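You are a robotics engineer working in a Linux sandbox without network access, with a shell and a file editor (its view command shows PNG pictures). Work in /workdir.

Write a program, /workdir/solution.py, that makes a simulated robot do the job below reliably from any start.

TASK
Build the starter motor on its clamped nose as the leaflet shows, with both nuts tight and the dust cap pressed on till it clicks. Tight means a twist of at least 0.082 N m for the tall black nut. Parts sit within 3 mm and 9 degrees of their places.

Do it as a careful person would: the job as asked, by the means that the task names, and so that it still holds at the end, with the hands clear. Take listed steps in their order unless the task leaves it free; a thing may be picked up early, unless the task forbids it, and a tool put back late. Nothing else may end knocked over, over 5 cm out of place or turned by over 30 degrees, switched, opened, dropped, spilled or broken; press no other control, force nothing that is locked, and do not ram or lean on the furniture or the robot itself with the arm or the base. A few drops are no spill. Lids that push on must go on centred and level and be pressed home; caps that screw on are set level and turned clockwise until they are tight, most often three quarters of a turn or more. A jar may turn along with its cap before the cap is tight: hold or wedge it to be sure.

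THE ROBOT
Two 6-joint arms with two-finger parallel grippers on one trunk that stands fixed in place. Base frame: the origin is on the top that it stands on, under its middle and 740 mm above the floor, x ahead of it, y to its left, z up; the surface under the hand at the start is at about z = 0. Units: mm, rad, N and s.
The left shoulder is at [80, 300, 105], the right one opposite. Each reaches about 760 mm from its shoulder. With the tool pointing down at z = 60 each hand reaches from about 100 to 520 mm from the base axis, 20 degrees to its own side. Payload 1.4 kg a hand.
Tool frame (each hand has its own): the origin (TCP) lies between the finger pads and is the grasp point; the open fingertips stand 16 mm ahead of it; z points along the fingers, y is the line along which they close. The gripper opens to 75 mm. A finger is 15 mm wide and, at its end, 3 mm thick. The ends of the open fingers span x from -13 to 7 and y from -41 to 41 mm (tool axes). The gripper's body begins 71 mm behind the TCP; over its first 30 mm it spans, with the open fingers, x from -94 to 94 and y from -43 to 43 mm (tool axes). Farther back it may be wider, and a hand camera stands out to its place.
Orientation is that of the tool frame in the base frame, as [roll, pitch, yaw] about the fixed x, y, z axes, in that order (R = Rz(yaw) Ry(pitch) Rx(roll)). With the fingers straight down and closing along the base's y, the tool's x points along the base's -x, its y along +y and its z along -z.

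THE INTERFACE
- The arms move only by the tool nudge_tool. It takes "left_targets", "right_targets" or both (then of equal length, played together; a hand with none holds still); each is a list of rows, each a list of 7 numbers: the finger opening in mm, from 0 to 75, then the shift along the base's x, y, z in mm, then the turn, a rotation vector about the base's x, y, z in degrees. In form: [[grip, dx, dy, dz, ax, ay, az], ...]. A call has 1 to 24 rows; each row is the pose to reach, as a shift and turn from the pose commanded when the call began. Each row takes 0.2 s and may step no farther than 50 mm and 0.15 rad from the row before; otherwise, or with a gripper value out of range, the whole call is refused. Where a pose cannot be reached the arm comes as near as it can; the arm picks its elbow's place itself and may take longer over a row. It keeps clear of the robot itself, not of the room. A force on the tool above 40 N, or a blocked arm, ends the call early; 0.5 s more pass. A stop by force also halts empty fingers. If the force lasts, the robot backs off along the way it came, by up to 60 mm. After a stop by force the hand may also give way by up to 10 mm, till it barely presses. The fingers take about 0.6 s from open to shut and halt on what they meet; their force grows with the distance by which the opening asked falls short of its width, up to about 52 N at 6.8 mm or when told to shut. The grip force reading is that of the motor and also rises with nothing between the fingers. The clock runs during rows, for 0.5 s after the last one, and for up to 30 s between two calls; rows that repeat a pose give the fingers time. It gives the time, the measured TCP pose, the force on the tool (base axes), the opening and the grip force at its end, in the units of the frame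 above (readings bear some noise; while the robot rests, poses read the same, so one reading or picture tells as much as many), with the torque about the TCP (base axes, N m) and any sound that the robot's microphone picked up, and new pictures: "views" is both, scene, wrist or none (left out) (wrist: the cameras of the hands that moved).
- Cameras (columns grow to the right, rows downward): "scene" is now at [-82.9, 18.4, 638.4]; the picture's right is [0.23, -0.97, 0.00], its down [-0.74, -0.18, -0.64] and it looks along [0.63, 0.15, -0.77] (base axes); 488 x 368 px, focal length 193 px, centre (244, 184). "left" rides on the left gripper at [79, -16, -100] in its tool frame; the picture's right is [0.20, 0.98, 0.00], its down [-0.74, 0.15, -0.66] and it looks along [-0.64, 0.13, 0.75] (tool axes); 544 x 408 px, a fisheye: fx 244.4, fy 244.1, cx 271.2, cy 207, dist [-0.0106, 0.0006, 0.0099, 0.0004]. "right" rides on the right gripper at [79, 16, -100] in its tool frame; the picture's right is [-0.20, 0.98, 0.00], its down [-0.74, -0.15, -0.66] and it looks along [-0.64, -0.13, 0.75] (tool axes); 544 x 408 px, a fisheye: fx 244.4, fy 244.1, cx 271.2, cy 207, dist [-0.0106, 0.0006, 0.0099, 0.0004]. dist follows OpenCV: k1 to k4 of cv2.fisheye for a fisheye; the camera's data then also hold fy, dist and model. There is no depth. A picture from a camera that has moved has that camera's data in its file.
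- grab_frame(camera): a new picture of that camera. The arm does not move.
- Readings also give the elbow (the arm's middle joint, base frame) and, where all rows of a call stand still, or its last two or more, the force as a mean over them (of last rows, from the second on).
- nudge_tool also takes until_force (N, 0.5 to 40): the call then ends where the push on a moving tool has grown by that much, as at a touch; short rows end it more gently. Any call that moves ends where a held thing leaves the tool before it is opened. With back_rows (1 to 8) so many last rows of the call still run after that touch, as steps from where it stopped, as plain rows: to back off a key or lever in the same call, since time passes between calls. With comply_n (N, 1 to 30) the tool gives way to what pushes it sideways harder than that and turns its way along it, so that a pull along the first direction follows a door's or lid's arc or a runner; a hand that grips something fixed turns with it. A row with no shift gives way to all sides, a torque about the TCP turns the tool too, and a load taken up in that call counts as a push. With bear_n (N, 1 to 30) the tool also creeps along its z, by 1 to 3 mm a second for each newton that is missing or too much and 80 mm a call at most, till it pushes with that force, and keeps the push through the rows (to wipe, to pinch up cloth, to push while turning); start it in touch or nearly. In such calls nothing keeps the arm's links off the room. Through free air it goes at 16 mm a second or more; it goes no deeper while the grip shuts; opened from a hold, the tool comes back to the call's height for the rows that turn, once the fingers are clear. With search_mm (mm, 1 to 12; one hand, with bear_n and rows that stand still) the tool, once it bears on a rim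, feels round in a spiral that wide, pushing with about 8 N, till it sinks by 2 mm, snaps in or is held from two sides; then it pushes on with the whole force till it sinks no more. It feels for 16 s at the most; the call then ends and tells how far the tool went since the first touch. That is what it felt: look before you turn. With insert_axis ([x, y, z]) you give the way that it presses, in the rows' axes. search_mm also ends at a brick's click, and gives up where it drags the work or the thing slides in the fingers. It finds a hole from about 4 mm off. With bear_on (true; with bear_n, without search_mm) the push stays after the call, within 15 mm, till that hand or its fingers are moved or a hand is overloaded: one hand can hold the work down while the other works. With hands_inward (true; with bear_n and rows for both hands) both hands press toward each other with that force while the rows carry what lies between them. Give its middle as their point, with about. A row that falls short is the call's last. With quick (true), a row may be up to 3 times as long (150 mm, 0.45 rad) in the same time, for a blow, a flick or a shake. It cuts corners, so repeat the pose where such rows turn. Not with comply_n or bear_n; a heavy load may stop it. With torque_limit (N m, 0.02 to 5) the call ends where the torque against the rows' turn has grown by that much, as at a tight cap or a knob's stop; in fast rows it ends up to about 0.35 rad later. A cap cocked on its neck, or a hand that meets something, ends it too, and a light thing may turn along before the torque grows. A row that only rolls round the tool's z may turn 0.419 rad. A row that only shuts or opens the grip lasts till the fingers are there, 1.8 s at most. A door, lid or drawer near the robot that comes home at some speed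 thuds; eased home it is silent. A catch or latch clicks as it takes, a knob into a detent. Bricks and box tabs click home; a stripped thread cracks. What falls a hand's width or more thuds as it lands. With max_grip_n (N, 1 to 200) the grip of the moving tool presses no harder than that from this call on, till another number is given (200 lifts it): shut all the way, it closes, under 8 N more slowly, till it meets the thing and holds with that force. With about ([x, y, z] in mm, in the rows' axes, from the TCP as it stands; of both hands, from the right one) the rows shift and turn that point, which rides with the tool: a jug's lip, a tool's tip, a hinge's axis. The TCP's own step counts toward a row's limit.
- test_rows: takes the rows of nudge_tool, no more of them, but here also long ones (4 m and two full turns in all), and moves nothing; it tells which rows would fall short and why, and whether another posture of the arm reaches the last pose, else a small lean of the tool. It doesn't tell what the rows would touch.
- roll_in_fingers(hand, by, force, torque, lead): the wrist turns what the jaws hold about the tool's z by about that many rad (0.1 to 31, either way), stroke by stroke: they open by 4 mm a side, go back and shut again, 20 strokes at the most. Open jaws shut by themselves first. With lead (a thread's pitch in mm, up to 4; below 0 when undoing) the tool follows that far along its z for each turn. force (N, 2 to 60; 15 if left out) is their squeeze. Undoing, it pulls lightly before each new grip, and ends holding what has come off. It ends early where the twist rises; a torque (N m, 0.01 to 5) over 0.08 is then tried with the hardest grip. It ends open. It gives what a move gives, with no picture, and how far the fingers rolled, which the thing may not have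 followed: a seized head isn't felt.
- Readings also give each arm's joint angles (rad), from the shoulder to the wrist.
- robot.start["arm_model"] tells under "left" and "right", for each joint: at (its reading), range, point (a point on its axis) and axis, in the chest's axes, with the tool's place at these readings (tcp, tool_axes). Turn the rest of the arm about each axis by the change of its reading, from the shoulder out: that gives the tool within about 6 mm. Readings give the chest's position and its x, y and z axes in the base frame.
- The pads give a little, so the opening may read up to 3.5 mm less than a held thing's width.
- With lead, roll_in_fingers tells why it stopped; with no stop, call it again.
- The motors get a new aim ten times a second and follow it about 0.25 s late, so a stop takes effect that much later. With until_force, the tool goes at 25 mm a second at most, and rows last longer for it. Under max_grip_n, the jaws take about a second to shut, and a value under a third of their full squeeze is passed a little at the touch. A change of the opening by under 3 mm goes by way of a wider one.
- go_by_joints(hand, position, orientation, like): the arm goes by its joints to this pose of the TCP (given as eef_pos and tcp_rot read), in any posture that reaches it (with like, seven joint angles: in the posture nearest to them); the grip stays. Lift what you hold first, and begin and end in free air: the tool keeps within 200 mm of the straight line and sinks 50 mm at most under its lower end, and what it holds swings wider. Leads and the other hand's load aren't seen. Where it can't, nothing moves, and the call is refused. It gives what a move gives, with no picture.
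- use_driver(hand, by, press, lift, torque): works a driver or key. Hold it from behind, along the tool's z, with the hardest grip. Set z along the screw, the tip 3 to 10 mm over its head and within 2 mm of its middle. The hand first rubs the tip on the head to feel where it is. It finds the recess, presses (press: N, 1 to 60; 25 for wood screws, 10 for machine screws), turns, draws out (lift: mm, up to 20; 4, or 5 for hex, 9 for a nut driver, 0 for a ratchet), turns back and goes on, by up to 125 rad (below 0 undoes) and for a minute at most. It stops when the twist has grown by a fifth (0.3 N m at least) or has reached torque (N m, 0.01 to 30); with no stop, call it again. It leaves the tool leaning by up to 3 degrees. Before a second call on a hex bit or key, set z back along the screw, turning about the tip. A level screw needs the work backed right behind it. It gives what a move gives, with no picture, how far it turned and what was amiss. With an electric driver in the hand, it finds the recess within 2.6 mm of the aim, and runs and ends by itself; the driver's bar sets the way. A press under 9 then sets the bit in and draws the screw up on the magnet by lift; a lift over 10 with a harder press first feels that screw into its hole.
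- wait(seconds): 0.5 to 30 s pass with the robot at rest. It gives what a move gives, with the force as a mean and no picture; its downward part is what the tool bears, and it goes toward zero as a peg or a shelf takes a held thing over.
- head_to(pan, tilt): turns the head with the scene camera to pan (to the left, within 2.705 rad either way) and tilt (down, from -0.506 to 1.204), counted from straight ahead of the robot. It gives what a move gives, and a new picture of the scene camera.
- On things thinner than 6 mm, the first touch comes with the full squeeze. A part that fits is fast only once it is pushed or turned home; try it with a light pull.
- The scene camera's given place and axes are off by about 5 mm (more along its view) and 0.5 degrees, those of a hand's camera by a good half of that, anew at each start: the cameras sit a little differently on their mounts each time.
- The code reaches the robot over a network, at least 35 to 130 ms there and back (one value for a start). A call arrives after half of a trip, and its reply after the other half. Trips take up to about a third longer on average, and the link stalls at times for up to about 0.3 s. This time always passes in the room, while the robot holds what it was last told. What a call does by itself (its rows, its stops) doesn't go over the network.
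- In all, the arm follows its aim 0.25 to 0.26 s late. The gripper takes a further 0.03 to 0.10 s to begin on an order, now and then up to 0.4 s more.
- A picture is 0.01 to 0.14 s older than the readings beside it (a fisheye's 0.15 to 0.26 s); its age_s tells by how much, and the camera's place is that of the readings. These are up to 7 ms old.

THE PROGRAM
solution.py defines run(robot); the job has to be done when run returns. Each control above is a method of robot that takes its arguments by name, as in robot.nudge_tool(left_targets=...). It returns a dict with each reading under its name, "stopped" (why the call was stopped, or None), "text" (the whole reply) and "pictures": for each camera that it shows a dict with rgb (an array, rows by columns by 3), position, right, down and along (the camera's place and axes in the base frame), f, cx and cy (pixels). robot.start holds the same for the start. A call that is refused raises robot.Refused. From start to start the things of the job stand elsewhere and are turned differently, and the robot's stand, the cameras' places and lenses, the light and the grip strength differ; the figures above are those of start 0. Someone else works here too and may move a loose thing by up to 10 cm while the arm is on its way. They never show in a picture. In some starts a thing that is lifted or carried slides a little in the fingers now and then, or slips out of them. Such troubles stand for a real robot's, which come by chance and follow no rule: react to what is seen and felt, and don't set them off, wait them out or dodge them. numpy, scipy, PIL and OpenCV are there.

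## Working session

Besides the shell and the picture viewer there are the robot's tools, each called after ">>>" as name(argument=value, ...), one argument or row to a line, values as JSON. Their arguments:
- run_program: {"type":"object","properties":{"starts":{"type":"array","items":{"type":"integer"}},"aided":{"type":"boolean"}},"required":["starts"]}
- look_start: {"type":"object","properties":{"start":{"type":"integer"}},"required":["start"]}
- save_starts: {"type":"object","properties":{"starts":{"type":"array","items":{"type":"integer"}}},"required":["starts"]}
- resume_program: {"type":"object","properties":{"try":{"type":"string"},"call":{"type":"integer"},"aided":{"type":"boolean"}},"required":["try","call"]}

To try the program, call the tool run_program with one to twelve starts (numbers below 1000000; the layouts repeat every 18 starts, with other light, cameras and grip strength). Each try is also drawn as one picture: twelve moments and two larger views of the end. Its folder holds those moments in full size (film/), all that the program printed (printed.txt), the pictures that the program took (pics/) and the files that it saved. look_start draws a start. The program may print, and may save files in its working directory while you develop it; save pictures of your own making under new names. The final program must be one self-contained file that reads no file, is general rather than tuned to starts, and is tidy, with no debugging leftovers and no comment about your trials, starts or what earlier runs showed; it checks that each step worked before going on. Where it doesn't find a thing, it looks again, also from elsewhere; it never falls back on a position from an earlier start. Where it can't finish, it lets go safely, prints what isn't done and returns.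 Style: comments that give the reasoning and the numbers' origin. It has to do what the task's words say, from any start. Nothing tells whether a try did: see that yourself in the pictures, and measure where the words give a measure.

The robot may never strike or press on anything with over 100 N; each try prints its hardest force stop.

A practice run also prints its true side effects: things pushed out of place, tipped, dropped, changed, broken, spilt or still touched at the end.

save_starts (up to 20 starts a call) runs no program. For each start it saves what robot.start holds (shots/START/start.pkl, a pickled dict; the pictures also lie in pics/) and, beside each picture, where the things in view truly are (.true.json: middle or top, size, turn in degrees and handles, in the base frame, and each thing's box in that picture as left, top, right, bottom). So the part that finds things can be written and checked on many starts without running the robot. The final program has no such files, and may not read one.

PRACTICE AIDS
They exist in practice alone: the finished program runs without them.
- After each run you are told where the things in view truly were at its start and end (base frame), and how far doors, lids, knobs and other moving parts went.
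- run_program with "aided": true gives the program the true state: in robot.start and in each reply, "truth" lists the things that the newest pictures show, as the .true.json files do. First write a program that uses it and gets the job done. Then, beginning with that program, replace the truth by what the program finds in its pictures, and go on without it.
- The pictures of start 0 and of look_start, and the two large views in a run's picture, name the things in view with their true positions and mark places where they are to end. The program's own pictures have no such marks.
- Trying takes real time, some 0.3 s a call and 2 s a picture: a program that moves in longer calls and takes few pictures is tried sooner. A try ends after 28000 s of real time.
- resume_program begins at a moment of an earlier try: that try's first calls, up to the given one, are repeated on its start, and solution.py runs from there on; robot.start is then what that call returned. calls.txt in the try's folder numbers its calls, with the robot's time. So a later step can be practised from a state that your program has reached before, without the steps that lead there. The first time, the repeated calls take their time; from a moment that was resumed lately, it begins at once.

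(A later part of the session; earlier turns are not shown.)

```bash
cd /workdir/dev; cat src/i_fit.py src/j_nut.py
```

```text
# ---------------------------------------------------------------------------------------------
# Putting a held part in its place
# ---------------------------------------------------------------------------------------------
def held_edges(held, view, others=()):
    return visible_edges(view, [Thing(held.kind, view.tool @ held.pose)], others)[0]


def has_moved(pixels, before, after):
    """Whether the edges at these pixels show elsewhere than they did, by half a pixel or more."""
    near = np.zeros(before.clear.shape, bool)
    near[tuple(pixels.round().astype(int).T[::-1])] = True
    patch = np.float32(before.edges * grown(near, 2)[..., None])[8:-8, 8:-8]
    scores = cv2.matchTemplate(np.float32(after.edges), patch, cv2.TM_CCORR)
    return scores.argmax() != scores.size // 2


def sight_load(arm, views, motor=()):
    """Measures how the part sits in the fingers.

    It stands still in the views while the background changes. They tell little of its distance,
    which at first follows from the height at which it was taken. It may then slide or turn between
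    the pads or swing about them; that is believed only if its outline clearly fits better so."""
    views = [view for view in views if 2 * len(held_edges(arm.held, view, motor)) > len(held_edges(arm.held, view))]
    if not views:
        return
    fresh, last = arm.first_sight is None, views[-1]
    pixels = last.project(held_edges(arm.held, last, motor))
    views = [view for view in [arm.first_sight] + views[:-1] if view and not has_moved(pixels, view, last)] + [last]
    stirred, arm.first_sight = arm.first_sight is not views[0], views[0]
    for view in views:
        view.pose = last.pose
    kind, tool = arm.held.kind, last.tool
    pose, pads, axes = tool @ arm.held.pose, apply(tool, [0, 0, 13]), turn(Z, yaw_of(tool))
    lever = max(30, length(pose[:3, 3] - pads))

    def refined(start, doubt):      # the doubt is ahead, across and up, then about those
        freedom = np.kron(np.eye(2), axes[:3, :3]) * doubt * (1, 1, 1, 1, 30 / lever, bool(kind.symmetry))
        end = fit([Thing(kind, start)], views, pads, freedom) @ start
        return score([Thing(kind, end)], views, ()), end

    def searched(axis, most, slant, doubt):
        angles = np.linspace(-most, most, 1 + 2 * int(1.5 * most * kind.size))
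        shifts = apply(axes @ turn(Y, slant) @ turn(X, (axis == Y) * np.pi / 2), disc(6, 0.5))
        return refined(best_pose(kind, about(pads, axes @ turn(axis, angles) @ axes.T) @ pose, views, shifts, (),
                                 0.01 * length(shifts) + 0.3 * abs(angles)[:, None]), doubt)

    changed = [searched(Y, 0.6 * stirred, 0, (0.7, 0.5, 0.7, 0.01, 0.03 if stirred else 0.01, 0.02))]
    if fresh or stirred and kind.radius > STUD:
        # Where a small round part shows farther ahead than expected, it mostly sits higher instead.
        slant = 0.9 if kind.size < 12 and kind is not BRUSH else 0.25
        changed.append(searched(Z, 0.25 * (kind.radius > STUD), slant, (1.3, 1.3, 0.5, 0.01, 0.02, 0.05)))
    kept = changed.pop() if fresh else refined(pose, (0.1, 0.2, 0.1, 0.003, 0.01, 0.005))
    best = max(changed, key=lambda result: result[0])
    merit, pose = best if best[0] > max(kept[0] + 0.02 + 1 / kind.size, LIKELY) else kept
    arm.held.pose = inverse(tool) @ pose
    if stirred and motor and merit < LIKELY and kind is not BRUSH:     # that hardly shows against the motor
        raise Trouble(f"the {kind.name} has shifted in the fingers")


def sight_motor(arm, motor, focus):
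    """Takes a view and corrects its place, and the arm's, by where the motor shows in it.

    One view tells little of the tilt, so the turn found before fades lest its errors add up."""
    error = difference(arm.correction, np.eye(4))
    arm.correction = about(focus, from_vector(error * np.repeat([0, -0.3], 3))) @ arm.correction
    view = arm.look()
    loads = [Thing(arm.held.kind, view.tool @ arm.held.pose)] if arm.held else []
    shifts = disc(4, 0.5)
    start = shifts[scan(motor, [view], shifts, loads).argmax()]
    move = fit(motor, [view], focus, np.diag([1.5, 1.5, 1, 0.003, 0.003, 0.006]), loads, start)
    view.pose = inverse(move) @ view.pose
    arm.correction = view.tool @ inverse(arm.pose) @ arm.correction
    return view


class Fitting:
    """The held part's way from over the motor into its seat."""

    def __init__(self, arm, step, motor):
        self.arm, self.step, self.motor = arm, step, motor
        self.seat = motor[0].pose @ step.seat
        self.aside = np.zeros(3)        # how far beside the seat the next try aims

    @property
    def offset(self):
        return inverse(self.seat) @ self.arm.load.pose

    @property
    def height(self):
        return self.offset[Z, 3]

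    @property
    def stray(self):
        """How far beside its seat the part is."""
        return (self.arm.load.pose - self.seat)[:3, 3] * (1, 1, 0)

    @property
    def yaw(self):
        """The nearest turn in which the part fits."""
        yaw = yaw_of(self.offset)
        return np.pi * round(yaw / np.pi) if self.step.kind.symmetry == 2 else yaw

    def over(self, height, outward=0):
        """The hand's pose that has the part square over its seat."""
        part = self.seat @ shift(outward, 0, height) @ turn(Z, self.yaw)
        return shift(*self.aside) @ part @ inverse(self.arm.held.pose)

    def onward(self, height):
        """The same once the motor guides the part: only the fingers are kept on the axis."""
        grip = np.array([0, 0, self.step.tip + 4])
        return shift(*apply(self.seat, grip + (0, 0, height)) - apply(self.arm.load.pose, grip)) @ self.arm.pose

    def sight(self):
        self.arm.check_grip()
        return sight_motor(self.arm, self.motor, self.arm.load.pose[:3, 3])

    def line_up(self):
        rim = self.step.rim
        if abs(self.height - self.step.lookout) > 4:
            if self.height < rim + 2:
                self.arm.slide(shift(z=PECK) @ self.arm.pose)
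            self.arm.slide(self.over(self.step.lookout, self.step.swerve))
        upper = self.sight()
        self.arm.slide(self.over(rim + PECK, self.step.swerve), self.over(rim + PECK))
        sight_load(self.arm, [upper, self.sight()], self.motor)
        for _ in range(2):
            if length(self.stray - self.aside) > 1 or abs(self.height - rim - PECK) > 2.5:
                self.arm.slide(self.over(rim + PECK))
                self.sight()

    def trust(self, view, known, doubt):
        """Moves the part along the camera's line of sight toward what is known of its place: that
        it lies off by so much ahead or upward."""
        ray = unit(self.arm.load.middle - view.eye)
        slope = ray @ unit(known)
        depth = -length(known) * slope / (slope ** 2 + (doubt * self.step.kind.size / 15) ** 2)
        self.arm.held.pose = inverse(self.arm.pose) @ shift(*ray * np.clip(depth, -3, 3)) @ self.arm.load.pose

    def on_rim(self, view):
        """Takes note that the part rests on the rim, unless it is plainly higher up."""
        if self.height < self.step.rim + PECK:
            self.trust(view, np.array([0, 0, self.height - self.step.rim]), 0.4)

    def peck(self):
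        """Tells whether the part seems to have got past the rim."""
        rim = self.step.rim
        self.arm.push(self.over(rim - PECK))
        view = self.sight()
        if -PECK / 2 < self.height - rim < 0 and length(self.stray) < 2.5:     # the arm may just lag
            self.arm.push(self.onward(rim - PECK - 1.5))
            view = self.sight()
        if self.height > rim - PECK / 2:
            self.on_rim(view)
            return False
        if length(self.stray) > 4:
            return False
        self.trust(view, self.stray, 0.7)
        return True

    def sink(self, attempt):
        """Slides it down. Where it caught before, it is eased and tried toward another side."""
        goal = self.step.let_go or -3
        aside = shift(*apply(turn(Z, 2.4 * attempt), [1.5 * (attempt > 0), 0, 0]))
        if attempt:
            self.arm.push(aside @ self.onward(self.height + 2))
        if self.height > goal + 9:
            self.arm.push(aside @ self.onward(max(goal, 1)), until_force=9)
        self.arm.push(aside @ self.onward(max(goal, self.height - 4.5)))
        return self.sight()

    def is_home(self, sinkings):
        """The cap stops short till it is pressed, and so do fingers that land beside their part."""
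        short = self.step.kind is CAP or self.step.let_go and sinkings > 1
        return self.height < self.step.let_go + (4 if short else 1.8) and length(self.stray) < 3.5

    def insert(self):
        """Tries till the part is home; about two tries in three get in. The hand tends to drift
        alike on each way down, which the next allows for. Later tries vary the way in which the
        camera errs most: along the line of sight, or sideways for a brush, which the commutator
        guides lengthwise. A thin part gets more tries, since it is hard to take up again."""
        step, drift = self.step, np.zeros(3)
        for trial in (0, 0, 0, -1, 1, 0, -2, 2, -1, 1) * (3 if step.kind.rack else 1):
            if step.kind is BRUSH:
                self.aside = self.seat[:3, Y] * (0.6 * trial - drift @ self.seat[:3, Y])
            else:
                self.aside = trial * unit(self.arm.pose[:3, X] * (-1, -1, 0)) - drift
            self.line_up()
            before = self.arm.pose
            if not self.peck():
                drift = (0.5 * drift + 0.5 * (self.arm.pose - before)[:3, 3] * (1, 1, 0)).clip(-1.5, 1.5)
                continue
            for attempt in range(6):
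                view = self.sink(attempt)
                if self.is_home(attempt + 1):
                    return
                if length(self.stray) > 5:
                    break
                if attempt and self.height > max(step.rim - PECK, 0.6 * step.rim):
                    self.on_rim(view)
                    break
        raise Trouble(f"the {step.kind.name} won't go in")

    def press_home(self):
        """Presses harder and harder, up to about 30 N, till the snap is heard."""
        for depth in range(4, 26, 3):
            if self.arm.snapped:
                return
            self.arm.push(self.onward(-depth))
        if not self.arm.snapped:
            raise Trouble(f"the {self.step.kind.name} didn't click")

    def release(self):
        """Lets go and gives the part as it should now sit."""
        part = Thing(self.step.kind, self.seat @ turn(Z, self.yaw))
        if self.step.kind is CAP:
            self.arm.push(self.onward(-1))
        self.arm.set_grip(self.step.releasing)
        self.arm.held = None
        self.back_off(shift(z=15) @ self.arm.pose)
        return part

    def back_off(self, pose):
        """Up first, then over. If the move is cut short, the hand can still look from where it is."""
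        rise = (pose - self.arm.pose)[Z, 3]
        corner = [shift(z=max(0, rise)) @ self.arm.pose] * bool(length((pose - self.arm.pose)[:2, 3]) > 3)
        with suppress(Trouble):
            self.arm.slide(*corner, pose)

    def lookouts(self, part):
        """Poses from which the camera looks down on the part by 35 degrees or more."""
        here = self.arm.pose
        sight = (here @ self.arm.model.mount())[:3, 3] - part.middle
        rise = 0.7 * length(sight[:2]) - sight[Z]
        poses = [shift(z=max(rise, 20)) @ here] * bool(rise > 10) + [here]
        poses += list(shift(*np.outer([40, -40], here[:3, Y]).T) @ shift(z=max(rise, 170 - here[Z, 3])) @ here)
        return [pose for pose in poses if pose is here or self.arm.margin(self.arm.solve(pose)) > 0]

    def inspect(self, part):
        """Gives the part itself if it shows in its seat; else where it has caught, if anywhere.

        What was let go over its seat may hang a little: the next part will push it down."""
        kind, rim = part.kind, self.step.rim
        shifts = np.vstack([np.outer(np.arange(-1, rim + 2, 0.5), (0, 0, 1)), disc(1.5, 0.5),
                            disc(1.5, 0.5) + (0, 0, 0.7), disc(10, 0.7) + (0, 0, rim - 2), disc(10, 0.7) + (0, 0, rim)])
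        for pose in self.lookouts(part):
            if length(difference(pose, self.arm.pose)) > 3:
                self.back_off(pose)
            view = sight_motor(self.arm, self.motor + [part], part.middle)
            seen = Thing(kind, best_pose(kind, [part.pose], [view], shifts, self.motor, 0.08 * (length(shifts) > 2.5)))
            there = shows(seen, view, self.motor)
            if kind in BARE_METAL:      # the cover's bare ear has much the outline of a washer
                there &= score([seen], [view], self.motor, own_only=True) > LIKELY
            if there and (seen.pose - part.pose)[Z, 3] < max(2, self.step.let_go):
                return part
        return seen if there else None


# ---------------------------------------------------------------------------------------------
# Turning a nut
# ---------------------------------------------------------------------------------------------
PITCH = 1.0             # the studs are M6
STROKE = 120 * DEG      # two flats of the hexagon, and nearly all that the wrist allows
NOTCH = 8 * DEG         # turned so far on its washer, a nut's twist grows by up to 0.04 N m
TIGHT = 0.165           # N m: twice what is asked, since the reading is good to about 0.03 only


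class Screwing:
    """The tool can't point straight down as high up as the nuts, so the wrist alone can't turn
    them. The leaning hand circles about the stud instead, stroke by stroke."""

    def __init__(self, arm, step, nut, lean, motor, points):
        self.arm, self.step, self.nut = arm, step, nut
        self.others = [thing for thing in motor if thing is not nut]
        self.grasp = step.grasp(lean, 0, step.tip)
        self.stud = apply(motor[0].pose @ step.seat, [0, 0, -THREAD])
        self.friction = None        # the twist that is read with open fingers, by heading
        self.sightings = []         # how much higher than reckoned the nut showed
        away = self.stud - arm.model.base()[:3, 3]
        self.heading = np.arctan2(away[Y], away[X])
        swings = np.linspace(-STROKE / 2, STROKE / 2, 25)
        joints = arm.solve(self.hand(self.heading + swings, 10))
        usable = arm.margin(joints) > 0
        usable[usable] = arm.clearance(joints[usable], points, step.opening) > 0
        self.swing = abs(swings[~usable]).min(initial=STROKE / 2 + 5 * DEG) - 5 * DEG
        self.first, self.last = self.heading + self.swing, self.heading - self.swing

    @property
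    def height(self):
        return self.nut.pose[Z, 3] - self.stud[Z]

    def hand(self, heading, rise=0.0):
        return shift(*self.stud) @ shift(z=max(0, self.height) + rise) @ turn(Z, heading) @ self.grasp

    def circle(self, end, rise):
        headings = np.linspace(self.heading, end, 2 + int(abs(end - self.heading) / 0.13))
        aims = self.arm.line(self.hand(headings, rise), 200, 0.7)
        stopped = self.arm.send(aims + aims[-1:])
        if stopped:
            raise Trouble(f"a stroke was stopped: {stopped}")
        self.heading = end

    def sight(self):
        """Corrects the nut's reckoned height where three pictures running say that it lags."""
        view = sight_motor(self.arm, self.others, self.stud)
        rises = np.outer(np.arange(-1, THREAD + 3, 0.25) - self.height, (0, 0, 1))
        self.sightings.append((best_pose(NUT, [self.nut.pose], [view], rises, self.others) - self.nut.pose)[Z, 3])
        if len(self.sightings) > 2 and min(self.sightings[-3:]) > 1:
            self.nut.pose = shift(z=min(self.sightings[-3:]) - 0.5) @ self.nut.pose
            self.sightings = []

    def take_hold(self):
        """Grips the nut by its flats, as far counter-clockwise as the hand gets."""
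        self.circle(self.first + 0.02 - (self.first + 0.02 - yaw_of(self.nut.pose)) % (60 * DEG), 0)
        self.sight()
        if length(difference(self.hand(self.heading), self.arm.pose)[:3]) > 1.5:
            self.arm.slide(self.hand(self.heading))
        self.arm.close_on(self.step.width)
        if not self.arm.gripping:
            raise Trouble("the fingers missed a nut")
        if self.arm.gap > self.step.width:      # they are on its corners
            self.nut.pose = self.nut.pose @ turn(Z, 25 * DEG)
            self.arm.set_grip(self.step.opening)
            return False
        return True

    def turn_to(self, heading):
        """Turns it with a light push, so that the thread takes; gives the twist that is read."""
        angle = heading - self.heading
        self.circle(heading, -2 if self.height > 3 else -1)
        self.nut.pose = self.nut.pose @ turn(Z, angle) @ shift(z=PITCH * angle / (2 * np.pi))
        return self.twist()

    def twist(self):
        lever = (self.arm.pose[:3, 3] - self.stud) / 1000
        return self.arm.reading("wrist_torque")[Z] + np.cross(lever, self.arm.reading("wrist_force"))[Z]

    def notches(self):
        return np.linspace(self.heading, self.last, 2 + int((self.heading - self.last) / NOTCH - 0.1))[1:]

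    def run_down(self):
        """Turns the nut till it is just short of its washer."""
        for _ in range(int(3 * THREAD / PITCH * np.pi / self.swing)):
            if self.height < 0.6:
                return
            if self.take_hold():
                self.turn_to(self.last)
                self.arm.set_grip(self.step.opening)
        raise Trouble("a nut doesn't take its thread")

    def learn_friction(self):
        """The joints' friction shows as a twist too. A stroke with open fingers tells how much."""
        self.circle(self.first, 0)
        headings, twists = self.notches(), []
        for heading in headings:
            self.circle(heading, 0)
            twists.append(self.twist())
        self.friction = np.polynomial.Polynomial.fit(headings[1:], twists[1:], 2)

    def steady_twist(self):
        twists = [self.twist()]
        for _ in range(4):
            self.arm.send([self.arm.aim])
            twists.append(self.twist())
        return np.mean(twists) - self.friction(self.heading)

    def tighten(self):
        """Turns it notch by notch till it is tight, and gives the twist. The nut prises the jaws
        apart before it slips between them, which takes well over TIGHT unless the grip is weak."""
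        if self.friction is None:
            self.learn_friction()
        for _ in range(10):
            if self.take_hold():
                gap = self.arm.gap
                for heading in self.notches():
                    if self.turn_to(heading) - self.friction(heading) > TIGHT - 0.05 or self.arm.gap > gap + 0.6:
                        twist = self.steady_twist()
                        if twist > TIGHT or self.arm.gap > gap + 0.6:
                            break
                else:
                    twist = 0
                self.arm.set_grip(self.step.opening)
                if twist > 0.75 * TIGHT:
                    return twist
        raise Trouble("a nut doesn't get tight")
```

```bash
cd /workdir/dev; cat src/k_job.py; cat wrap.py
```

```text
# ---------------------------------------------------------------------------------------------
# The job
# ---------------------------------------------------------------------------------------------
# Postures of the left arm whose pictures cover its side of the bench twice over, with every
# joint varied so that its error shows. The hand stays above the studs and short of the leaflets.
SURVEY = np.array([
    [0.1, -0.2, 1.65, 1.35, 0.1, -0.1], [0.85, -0.3, 1.95, 1.4, 0.7, -0.7], [0.85, 0, 1.7, 1.35, 0.5, -1.85],
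    [0.5, 0.05, 1.75, 1.3, 0.7, -1.7], [0.25, -0.05, 1.6, 1.4, 0.05, -1.6], [-0.4, -0.15, 1.7, 1.3, 0.15, -1.7],
    [-0.65, -0.15, 1.6, 1.35, -0.05, -1.7], [-0.95, -0.35, 1.95, 1.15, 0.25, -1.6],
    [-0.8, -0.5, 2.15, 0.65, 0.75, -1.0], [-0.95, 0.2, 1.3, 1.4, -0.1, 1.65], [-0.85, -0.3, 2.05, 1.4, -0.65, 1.7],
    [-0.25, -0.05, 1.45, 1.35, -0.05, 1.4], [-0.1, -0.2, 1.95, 1.4, -0.6, 1.4]])


class Job:
    def __init__(self, robot):
        self.robot = robot
        self.arms = [Arm(robot, side) for side in ("left", "right")]
        for arm, other in zip(self.arms, self.arms[::-1]):
            arm.neighbour = other.parked_skin()
        self.to_do = list(STEPS)
        self.nuts_tight = False
        self.motor = []     # the nose and what is on it
        self.loose = []     # the parts on the bench
        self.racks = []
        self.clutter = np.zeros((0, 3))
        self.bare = None    # points on the bare bench, once it is surveyed
        self.mapped = set()     # the kinds of which the survey found every part
        self.vain = []          # spots where a close look didn't find what was thought to be there
        self.last_seen = {}     # by kind, where a part was before it went missing
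        self.plan = None        # the one being carried out
        self.failed = []        # those that went wrong

    def obstacles(self, but=None):
        return np.vstack([self.clutter, *(thing.skin for thing in self.motor + self.loose + self.racks
                                          if thing is not but)])

    def park(self, arm):
        if abs(arm.joints - PARK * arm.mirror).max() > 0.1:
            arm.travel(PARK * arm.mirror, self.obstacles())

    def make_room(self, arm):
        """Only one arm is out at a time."""
        for other in self.arms:
            if other is not arm:
                self.park(other)

    def go(self, arm, joints, opening=None):
        self.make_room(arm)
        if opening is not None:
            if length((arm.pose - self.motor[0].pose)[:2, 3]) < 120 and arm.pose[Z, 3] < 170:
                arm.travel(arm.raised(arm.joints, 180), self.obstacles())       # out from among the studs
            arm.set_grip(opening)
        arm.travel(joints, self.obstacles())

    # Looking ---------------------------------------------------------------------------------
    def survey(self):
        views = [View(self.robot.start["pictures"][arm.side], arm.model, arm.gap) for arm in self.arms]
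        for arm in self.arms:
            for joints in SURVEY * arm.mirror:
                self.go(arm, joints)
                views.append(arm.look())
            own = [view for view in views if view.model is arm.model]
            arm.tint = bench_tint(own)
            for view in own:
                view.find_bench(arm.tint)
        calibrate(views, [(3, 60, 5), (3, 24, 3), (1.5, 9, 1), (1.5, 4, 0.6)])
        self.motor = find(NOSE, 1, views, []) or self.search(NOSE, 1, np.array([350, 0, 0]))
        self.racks, self.loose = find(HOLDER, 1, views, self.motor), []
        kinds = [step.kind for step in STEPS]
        for kind in sorted(set(kinds), key=lambda kind: -kind.size):
            self.note(find(kind, kinds.count(kind), views, self.motor + self.racks + self.loose))
        self.mapped = set(kinds) - set(Counter(kinds) - Counter(thing.kind for thing in self.loose))
        self.clutter, self.bare = clutter(views, self.motor + self.racks + self.loose)

    def note(self, things):
        self.loose += things
        for thing in things:
            if thing.kind.rack and thing.pose[Z, 3] > 10:
                self.racks.append(Thing(thing.kind.rack[0], thing.pose @ shift(z=-thing.kind.rack[1])))
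            cells = ((self.clutter[:, :2] - MAP_LOW) / 6).astype(int)
            self.clutter = self.clutter[~footprints([thing], 6, 12)[tuple(cells.T)]]

    def search(self, kind, count, near):
        """Looks again: round the given spot, then all over, then all over from other places.

        A part that was found in the survey is none of the other things that stood there then."""
        for swing in (0, 0.2, -0.2):
            strangers = self.vain * (swing == 0) + list(self.clutter) * (kind in self.mapped)
            stops = [(arm, joints) for arm in self.arms for joints in (SURVEY + swing * np.eye(6)[0]) * arm.mirror
                     if swing == 0 or arm.clearance(joints[None], self.obstacles(), arm.gap)[0] > 15]
            order = np.argsort([length((arm.model.camera(joints)[:3, 3] - near)[:2]) for arm, joints in stops])
            views = []
            for batch in (order[:7], order[7:]):
                for arm, joints in (stops[i] for i in sorted(batch)):
                    self.go(arm, joints)
                    views.append(arm.look())
                calibrate(views[-len(batch):], [(1.5, 9, 1), (1.5, 4, 0.6)])
                found = find(kind, count, views, self.motor + self.racks + self.loose, strangers)
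                if found:
                    return found
        raise GiveUp(f"the {kind.name} is nowhere to be seen")

    def neighbours(self, thing):
        return [other for other in self.motor + self.loose + self.racks
                if other is not thing and length(other.middle - thing.middle) < 3 * other.kind.size + 20]

    # Planning --------------------------------------------------------------------------------
    def holds(self, steps, fallen, rough=False):
        """Plans as far as the arm and the grasp go. What failed before costs more."""
        return [Plan(cost + 0.4 * sum(plan.arm is arm and np.allclose(plan.grasp, grasp) for plan in self.failed),
                     step, arm, grasp)
                for step in steps for arm in self.arms for cost, grasp in step.grasps(fallen, rough)]

    def stopovers(self, kind, rests, points):
        """The part on free spots of the bench, those between the arms and the motor first."""
        spots = self.bare[np.argsort(length(self.bare - (270, 0.7 * self.motor[0].middle[Y], 0)))]
        room = KDTree(points[:, :2]).query(spots[:, :2])[0]
        spots = spots[room > max(kind.size + 10, 35)]
        for _ in range(14):
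            if len(spots):
                for rest in rests:
                    count = 6 if tilt_of(rest) > 0.8 else 3 if kind.symmetry == 2 else 1
                    for yaw in np.arange(count) * 60 * DEG:
                        yield Thing(kind, shift(*spots[0]) @ turn(Z, yaw) @ rest)
                spots = spots[length(spots - spots[0]) > 50]

    def permitted(self, plan):
        """Whether the robot will go to those ends of the plan that are settled."""
        arm = plan.arm
        self.make_room(arm)
        for high, low in ((plan.hover, plan.pick), (plan.arrival, plan.place)):
            if low is not None and (arm.bars(low) or not arm.may_go(high, low, plan.step.opening)):
                arm.barred.append(low)
                return False
        return True

    def relays(self, homeward, thing):
        """Plans to move a thing to where a hand can take it home from."""
        points, kind = self.obstacles(thing), thing.kind
        plans = with_pick(self.holds(self.to_do[:1], thing.fallen, rough=True), thing, points)
        plans = list(itertools.islice(filter(self.permitted, plans), 16))
        for rests in [kind.rests()[1:]] * (thing.lying and kind is ARMATURE) + [[np.eye(4)]]:   # it is top-heavy
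            for stopover in self.stopovers(kind, rests, points) if plans else ():
                for onward in with_pick(homeward[stopover.fallen], stopover, points)[:1]:
                    for plan in with_stopover(plans, stopover, points)[:1]:
                        yield plan._replace(cost=plan.cost + onward.cost + 0.5)

    def plans(self):
        """The plans for the next part, the best first. Parts that are alike may go in in any order."""
        kind = self.to_do[0].kind
        steps = [step for step in self.to_do if step.kind is kind]
        if not any(thing.kind is kind for thing in self.loose):
            self.note(self.search(kind, len(steps), self.last_seen.get(kind, self.motor[0].middle)))
        things = [thing for thing in self.loose if thing.kind is kind]
        points = self.obstacles(things[0] if len(things) == 1 else None)
        homeward = [with_seat(self.holds(steps, fallen), self.motor[0], points) for fallen in (False, True)]
        plans = [plan for thing in things for plan in with_pick(homeward[thing.fallen], thing, self.obstacles(thing))]
        if all(plan.cost > 3 for plan in plans):
            plans += [plan for thing in things for plan in itertools.islice(self.relays(homeward, thing), 8)]
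        return cheapest_first(plans)

    def choose(self):
        """The best plan that the robot will carry out. What it bars is left out when planning anew."""
        bars = None
        while bars != (bars := sum(len(arm.barred) for arm in self.arms)):
            plans = self.plans()
            for plan in plans:
                if plan.cost < plans[0].cost + 1 and self.permitted(plan):
                    return plan
        # The things may be mere look-alikes, or have been moved since: the next try begins afresh.
        kind = self.to_do[0].kind
        self.loose = [thing for thing in self.loose if thing.kind is not kind]
        for arm in self.arms:
            arm.barred.clear()
        raise Trouble(f"no hand can bring the {kind.name} to its place")

    # Carrying --------------------------------------------------------------------------------
    def aim_at(self, plan):
        """Looks at the thing from close by and gives the pose in which to take it."""
        arm, thing = plan.arm, plan.thing
        self.go(arm, arm.solve(plan.hover), plan.gap)
        self.last_seen[thing.kind] = thing.middle
        view, others = arm.look(), self.neighbours(thing)
        settle(thing, [view], 13, others, any_turn=not thing.lying)
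        if thing.kind in (BRUSH, NUT):      # these look much the same when they have fallen over
            foot = shift(*thing.middle[:2], support(thing.middle, others))
            for rival in (Thing(thing.kind, foot @ rest) for rest in thing.kind.rests()):
                settle(rival, [view], 6, others, any_turn=True)
                if score([rival], [view], others) > score([thing], [view], others) + 0.04:
                    thing.pose = rival.pose
        if not shows(thing, view, others):
            self.loose.remove(thing)
            self.vain.append(self.last_seen[thing.kind])
            raise Trouble(f"the {thing.kind.name} isn't where it was")
        tools = tool_poses(thing.turned(plan.skew), plan.grasp, plan.gap)
        turns = length(difference(tools, plan.pick)[:, 3:])
        if turns.min() > 0.25:
            raise Trouble(f"the {thing.kind.name} has turned")
        return tools[turns.argmin()]

    def pick(self, plan):
        arm, step, thing = plan.arm, plan.step, plan.thing
        goal = self.aim_at(plan)
        arm.slide(shift(z=10) @ goal)
        arm.reach(goal)
        blocked = (arm.pose - goal)[Z, 3] > 4
        if not blocked:
            if finger_height(goal, plan.gap) < 1:       # for so thin a part they must touch the bench
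                arm.push(shift(z=-3) @ goal)
                if thing.kind.rack:     # and for the thinnest bear on it, so that both do
                    arm.push(shift(z=(arm.pose - goal)[Z, 3] - 5) @ goal)
            arm.close_on(np.ptp(BRUSH.hull @ plan.grasp[:3, Y]) if thing.kind is BRUSH else step.width)
        if blocked or not arm.gripping:
            arm.set_grip(plan.gap)
            arm.slide(shift(z=HOVER) @ goal)
            raise Trouble(f"the fingers missed the {thing.kind.name}")
        arm.held = Thing(thing.kind, inverse(arm.pose) @ thing.turned(plan.skew).pose)
        arm.first_sight, arm.snapped = None, False
        self.loose.remove(thing)
        on_motor = length((plan.arrival - goal)[:2, 3]) < 30
        arm.slide(shift(z=max(HOVER, on_motor * (plan.arrival - goal)[Z, 3])) @ goal)
        arm.check_grip()
        # The jaws have centred it.
        arm.held.pose = shift(y=-arm.held.middle[Y]) @ arm.held.pose
        sight_load(arm, [arm.look()])

    def put_down(self, plan):
        arm, rest = plan.arm, plan.stopover
        self.go(arm, arm.solve(plan.arrival))
        arm.check_grip()
        sight_load(arm, [arm.look()])
        tools = tool_poses(rest, inverse(arm.held.pose), plan.step.opening)
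        goal = tools[length(difference(tools, arm.pose)[:, 3:]).argmin()]
        arm.slide(shift(z=6) @ goal)
        arm.push(shift(z=-1) @ goal)
        arm.set_grip(plan.step.opening)
        self.loose.append(rest)
        arm.held = None
        arm.slide(shift(z=HOVER) @ goal)

    def put_in(self, plan):
        arm, step = plan.arm, plan.step
        self.go(arm, arm.solve(plan.arrival))
        fitting = Fitting(arm, step, self.motor)
        try:
            fitting.insert()
        except Trouble:
            if arm.gripping:        # if not, it may have slipped out into its seat
                raise
        if step.kind is CAP and arm.gripping:
            fitting.press_home()
        part = fitting.release()
        seen = fitting.inspect(part)
        if seen is not part or step.kind is CAP and not arm.snapped:
            self.loose += [seen] if seen else []
            self.last_seen[step.kind] = part.middle
            raise Trouble(f"the {step.kind.name} isn't home")
        self.motor.append(part)
        self.to_do.remove(step)

    def tighten_nuts(self):
        """Runs both nuts down before tightening either: one alone would tip the cover. Tightening
        the second may ease the first, which is therefore tried again."""
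        screwings = []
        for nut in (thing for thing in self.motor if thing.kind is NUT):
            step = min((step for step in STEPS if step.kind is NUT),
                       key=lambda step: length((self.motor[0].pose @ step.seat - nut.pose)[:2, 3]))
            screwings.append(max((Screwing(arm, step, nut, lean, self.motor, self.obstacles(nut))
                                  for lean in (32, 25, 40) for arm in self.arms), key=lambda way: way.swing))
        first, second = screwings
        for screwing, work in ((first, first.run_down), (second, second.run_down),
                               (second, second.tighten), (first, first.tighten), (second, second.tighten)):
            arm = screwing.arm
            screwing.heading = (screwing.first + screwing.last) / 2
            self.go(arm, arm.solve(screwing.hand(screwing.heading, 15)), screwing.step.opening)
            arm.slide(screwing.hand(screwing.heading))
            work()
            screwing.circle((screwing.first + screwing.last) / 2, 0)
            arm.slide(screwing.hand(screwing.heading, 15))
        self.nuts_tight = True

    def advance(self):
        self.plan = None
        if self.bare is None:
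            self.survey()
        elif self.to_do[0].kind is CAP and not self.nuts_tight:
            self.tighten_nuts()
        else:
            self.plan = self.choose()
            self.pick(self.plan)
            (self.put_down if self.plan.stopover else self.put_in)(self.plan)

    def recover(self):
        """Empties the hands after a trouble. What one still holds goes on a free spot of the
        bench, or else back where it came from."""
        for arm in self.arms:
            if arm.held and not arm.gripping:
                self.last_seen[arm.held.kind], arm.held = arm.load.middle, None
            if arm.held:
                step, points = self.plan.step, self.obstacles()
                fitting = Fitting(arm, step, self.motor)
                if length(fitting.stray) < 20 and fitting.height < step.arrival:
                    arm.push(shift(z=step.arrival - APPROACH / 2 - fitting.height) @ arm.pose)
                as_held = [Plan(0, step, arm, inverse(arm.held.pose))]
                plans = (plan for stopover in self.stopovers(step.kind, [np.eye(4)], points)
                         for plan in with_stopover(as_held, stopover, points))
                self.put_down(next(plans, self.plan._replace(arrival=self.plan.hover, stopover=self.plan.thing)))
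            elif arm.gap > arm.grip + 3:
                arm.set_grip(arm.gap + 12)

    def withdraw(self):
        for arm in sorted(self.arms, key=lambda arm: abs(arm.pose[Y, 3])):
            self.park(arm)

    def attempt(self, work):
        """Tells whether the work went through. A fit to a useless picture fails with a ValueError."""
        try:
            self.recover()
            work()
        except (Trouble, self.robot.Refused, ValueError) as trouble:
            print(f"Trying again: {trouble}")
            self.failed += [self.plan] if self.plan else []
            return False
        return True

    def build(self):
        tries = Counter()
        while self.to_do:
            tries[len(self.to_do)] += 1
            if tries[len(self.to_do)] > 12:
                raise GiveUp("a step went wrong too often")
            self.attempt(self.advance)


def run(robot):
    job = Job(robot)
    try:
        job.build()
        print("The motor is built.")
    except GiveUp as reason:
        undone = [step.kind.name for step in job.to_do] + ["tightening the nuts"] * (not job.nuts_tight)
        print(f"Stopped, because {reason}. Not done: {', '.join(undone)}.")
    if not any(job.attempt(job.withdraw) for _ in range(3)):
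        print("The hands could not be drawn clear.")
# ---- dev wrapper: logging, overlays, state pickles ----
import pickle,time,os,io,traceback,sys
np.set_printoptions(suppress=True,linewidth=200,precision=1,floatmode='fixed')
KINDS={v.name:v for v in list(globals().values()) if isinstance(v,Kind)}
class Proxy:
    def __init__(s,r): s.r=r; s.start=r.start; s.Refused=r.Refused; s.n=0; s.t=0; s.truth=None
    def __getattr__(s,k):
        f=getattr(s.r,k)
        def g(**kw):
            s.n+=1; s.last=o=f(**kw); s.t=o.get('t',s.t); s.truth=o.get('truth',s.truth); return o
        return g
def log(*a): print(f'[{R.n} {R.t:.0f}]',*a,file=LOGF,flush=True)
class Pk(pickle.Pickler):
    def persistent_id(s,o):
        if o is R: return 'robot'
        if isinstance(o,Kind): return 'K'+o.name
        if isinstance(o,Step) and o in STEPS: return 'S%d'%STEPS.index(o)
        if isinstance(o,type) and globals().get(o.__name__) is o and o.__module__==__name__: return 'C'+o.__name__
class Un(pickle.Unpickler):
    def persistent_load(s,i): return R if i=='robot' else KINDS[i[1:]] if i[0]=='K' else STEPS[int(i[1:])] if i[0]=='S' else globals()[i[1:]]
def save(name,o):
    with open(name,'wb') as f: Pk(f).dump(o)
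def crop(v,tgt,half,px=300,things=(),others=(),gamma=.7,text='',second=()):
    d=np.asarray(tgt,float)-v.eye; D=length(d); z=d/D; x=unit(np.cross(z,[0,0,1.])); y=np.cross(z,x)
    a=(np.arange(px)-(px-1)/2)*2*half/px
    o=sample(v.rgb,v.project(np.asarray(tgt)+a[None,:,None]*x+a[:,None,None]*y),cv2.INTER_CUBIC)
    o=np.ascontiguousarray((255*(o[...,::-1]/255.)**gamma).astype(np.uint8))
    for A,B,c in((things,[*others,*second],(0,255,0)),(second,[*others,*things],(255,0,255))):
      if A:
        Q=visible_edges(v,A,B)[0]-v.eye
        for q in np.stack([Q@x,Q@y],-1)/(Q@z)[...,None]*D*px/2/half+(px-1)/2: cv2.circle(o,tuple((q*8).astype(int).tolist()),5,c,-1,cv2.LINE_8,3)
    cv2.putText(o,text,(2,12),0,.42,(0,255,255),1)
    return o
def after(cls,name,fn,before=None):
    f=getattr(cls,name,None)
    if f is None: return
    def g(*a,**k):
        b=before(*a,**k) if before else None
        r=f(*a,**k)
        try: fn(r,b,*a,**k)
        except Exception: log(traceback.format_exc())
        return r
    setattr(cls,name,g)
def v6(T): d=difference(T,np.eye(4)); d[3:]/=DEG; return d
CUR={}; PRINT=print
def off(job,arm):
    st=CUR.get('step')
    if not arm.held or st is None: return ''
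    seat=job.seat(st) if hasattr(job,'seat') else job.motor[0].pose@st.seat
    L=arm.load.pose; H=turn(Z,yaw_of(arm.pose)+np.pi)[:3,:3]; p=2*np.pi/(st.kind.symmetry or 1e9); d=(L[:3,3]-seat[:3,3])@H
    if length(d[:2])>30: return ''
    return str(d)+(' rot%s'%r if abs(r:=np.r_[(L[:3,2]@H)[:2],(yaw_of(inverse(seat)@L)+p/2)%p-p/2]/DEG).max()>1 else '')
def snap(job,arm,view,tgt,half):
    L=[Thing(arm.held.kind,view.tool@arm.held.pose)] if arm.held else []
    cv2.imwrite(f'dbg/{R.n:04d}.png',crop(view,tgt,half,300,L,(),text=f'{R.n}',second=job.motor if length(tgt[:2]-job.motor[0].middle[:2])<80 else ()))
    save(f'dbg/{R.n:04d}.pkl',dict(rgb=view.rgb,side=arm.side,pose=view.pose,read=view.read,lens=view.lens,gap=view.gap,model=arm.model,tint=arm.tint,held=arm.held,motor=job.motor,step=CUR.get('step')))
def hooks():
    def snd(r,b,arm,steps,**k):
        if CUR.get('step') is None: return
        extra=[f'{x}:{arm.reply[x]}' for x in arm.reply if x not in ('t','text','pictures','stopped','truth','stops so far') and not x.startswith(('left_','right_','chest','head')) and 'allow a turn' not in x]
        e=difference(steps[-1],b); log(' ',arm.side[0],len(steps),'d',e[:3],'%.0f'%(length(e[3:])/DEG),k or '','g%.1f'%arm.gap,'Fz%.0f'%arm.reading('wrist_force')[2],'TOUCH'+r[14:17] if r and 'changed by' in r else r or '',*extra)
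    after(Arm,'send',snd,lambda arm,*a,**k:arm.aim)
    S0=Arm.send
    def S1(arm,*a,**k):
        try: return S0(arm,*a,**k)
        except Trouble: t=arm.reply['text']; i=t.find('out of reach'); log('   FELL',t[max(0,i-60):i+160].replace('\n',' ')); raise
    Arm.send=S1
    G0=Arm.glide; dropped=set(); rng=np.random.default_rng(int(R.start['pictures']['left']['rgb'].sum()))
    def G1(arm,aims,share):
        if arm.held and share>.6 and len(aims)>6 and any(w in arm.held.kind.name for w in OPT.get('drop',())) and arm.held.kind not in dropped:
            dropped.add(arm.held.kind); k=rng.integers(0,5); g=arm.grip
            if k: arm.send(aims[:k])
            log('   DROP',arm.load.middle); arm.set_grip(arm.width+8); arm.set_grip(g); raise Trouble('test drop')
        return G0(arm,aims,share)
    Arm.glide=G1
    class G: pass
    def gafter(name,fn,before=None):
        setattr(G,name,globals()[name]); after(G,name,fn,before); globals()[name]=getattr(G,name)
    def sl(r,b,arm,views,*a,**k):
        view=views[-1]; L=Thing(arm.held.kind,view.tool@arm.held.pose); H=turn(Z,yaw_of(arm.pose)+np.pi)[:3,:3]; d=difference(L.pose,view.tool@b)
        if length(d[:3])>.4 or length(d[3:])>.015 or arm.first_sight in views: log('     load',d[:3]@H,d[3:]@H/DEG,'s%.0f'%(100*score([L],views,())),off(JOB,arm))
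        snap(JOB,arm,view,L.middle,L.kind.size+12)
    gafter('sight_load',sl,lambda arm,*a,**k:arm.held.pose.copy())
    def sm(view,b,arm,motor,focus,*a,**k):
        CUR['view']=view
        if isinstance(sys._getframe(2).f_locals.get('self'),Screwing): return
        d=difference(view.tool,b); L=[Thing(arm.held.kind,view.tool@arm.held.pose)] if arm.held else []
        log('    ',sys._getframe(3).f_code.co_name,'m%.1f/%.0f'%(length(d[:3]),100*score(motor,[view],L)),off(JOB,arm))
        snap(JOB,arm,view,*((L[0].middle,L[0].kind.size+12) if L else (np.array(focus),40)))
    gafter('sight_motor',sm,lambda arm,*a,**k:arm.pose)
    def lk(r,b,thing,view,others):
        if sys._getframe(2).f_code.co_name=='aim_at':
            d=difference(thing.pose,CUR['was']); log('   like',thing.middle,d[:3],'%.0f L%.0f s%.0f p%.0f'%(d[5]/DEG,100*score([thing],[view],others),100*score([thing],[view],others),100*paint_share(thing,[view],others))); snap(JOB,JOB.plan.arm,view,thing.middle,20); cv2.imwrite(f'dbg/{R.n:04d}.png',crop(view,thing.middle,thing.kind.size+12,300,[thing],text=f'{R.n}'))
    gafter('shows',lk); gafter('settle',lambda r,b,t,v,rad,o,**k:rad==6 and log('   rival %.0f'%(100*score([t],v,o))),lambda t,v,rad,*a,**k:rad==13 and CUR.update(was=t.pose.copy()))
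    def fd(r,b,kind,count,views,*a):
        log('   find' if len(r)<count or JOB.bare is not None else '   surv',kind.name,len(views),*[str(t.middle.round().astype(int))+'L'*t.lying for t in r])
        if OPT.get('views') and kind is NOSE or CUR.get('step') and len(views)<10: save(f'views{R.n}.pkl',[{k:getattr(v,k) for k in ('rgb','pose','read','lens','gap','model')} for v in views])
    gafter('find',fd)
    def se(r,b,f,part):
        v=CUR['view']; log('   SEAT','ok' if r is part else r and (r.pose-part.pose)[:3,3],'s%.0f'%(100*score([part],[v],f.motor)))
    after(Fitting,'inspect',se)
    after(Arm,'allows',lambda r,b,arm,p,*a:r or 'body' in R.last['text'] or log('   SHORT',R.last['text'].split('(')[1][:100]))
    after(Arm,'may_go',lambda r,b,arm,h,l,g:r or log('   BARRED',arm.side,l[:3,3]))
    def probe(arm,tag):
        p=JOB.plan
        if OPT.get('probe') and p and not arm.held and p.thing in JOB.loose:
            t=Thing(p.thing.kind,p.thing.pose); s=settle(t,[arm.look()],4); H=turn(Z,yaw_of(arm.pose)+np.pi)[:3,:3]
            log('   probe',tag,((t.pose-p.thing.pose)[:3,3]@H)[:2],'s%.0f'%(100*s),'hand',(arm.pose-p.thing.pose)[:3,3]@H,'tip %.1f'%finger_height(arm.pose,arm.gap))
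    after(Arm,'set_grip',lambda r,b,arm,o:probe(arm,'shut'),lambda arm,o:probe(arm,'open'))
    after(Screwing,'tighten',lambda r,b,s:log('   TIGHT',s.arm.side,'%.2f h %.2f seen %s fr'%(r,s.height,np.array(s.sightings[-3:])),100*s.friction(np.linspace(s.first,s.last,3))))
    after(Screwing,'run_down',lambda r,b,s:log('   DOWN',s.arm.side,'%.0f'%(2*s.swing/DEG),np.array(s.sightings[::3])))
    after(Screwing,'steady_twist',lambda r,b,s:log('   twist %.2f'%r,s.arm.gap))
    globals()['print']=lambda *a,**k:PRINT(*a,**k) if k else (log('PRINT',*a),'test drop' in a[0] or PRINT(R.n,a[0].replace('Trying again: the ','')[-70:]))
    def start_step(job,*a):
        i=17-len(job.to_do); save(f'state{R.n}.pkl',(R.n,job)); log('STEP',i,job.to_do[0].kind.name,'cpu %.0f'%time.process_time())
        if i>=OPT.get('stop',99): raise SystemExit
    after(Job,'advance',lambda *a:None,start_step)
    def chosen(p,b,job):
        CUR['step']=p.step; log('   plan',STEPS.index(p.step),p.arm.side,'cost %.1f lean %.0f'%(p.cost,180-tilt_of(p.arrival)/DEG),'RELAY %s'%p.stopover.middle if p.stopover else '','skew'*bool(p.skew[1,1]<1))
    after(Job,'choose',chosen)
run_final=run
def run(robot):
    global R,LOGF,JOB
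    R=Proxy(robot); LOGF=open('log.txt','w'); os.makedirs('dbg',exist_ok=True); hooks()
    init=Job.__init__
    def init2(s,r):
        global JOB
        JOB=s; init(s,r)
    Job.__init__=init2
    try:
        if 'resume' in OPT:
            folder,i=OPT['resume']; R.n,JOB=Un(open(f'/workdir/runs/{folder}/state{i}.pkl','rb')).load()
            if 'exp' in OPT: exec(open('/workdir/dev/'+OPT['exp']).read(),globals())
            else:
                Job.__init__=lambda s,r:setattr(s,'__dict__',JOB.__dict__); run_final(R)
        else: run_final(R)
    except SystemExit: pass
    except Exception: log(traceback.format_exc(-2)); print(traceback.format_exc()[-150:])
    log('END cpu %.0f'%time.process_time())
```

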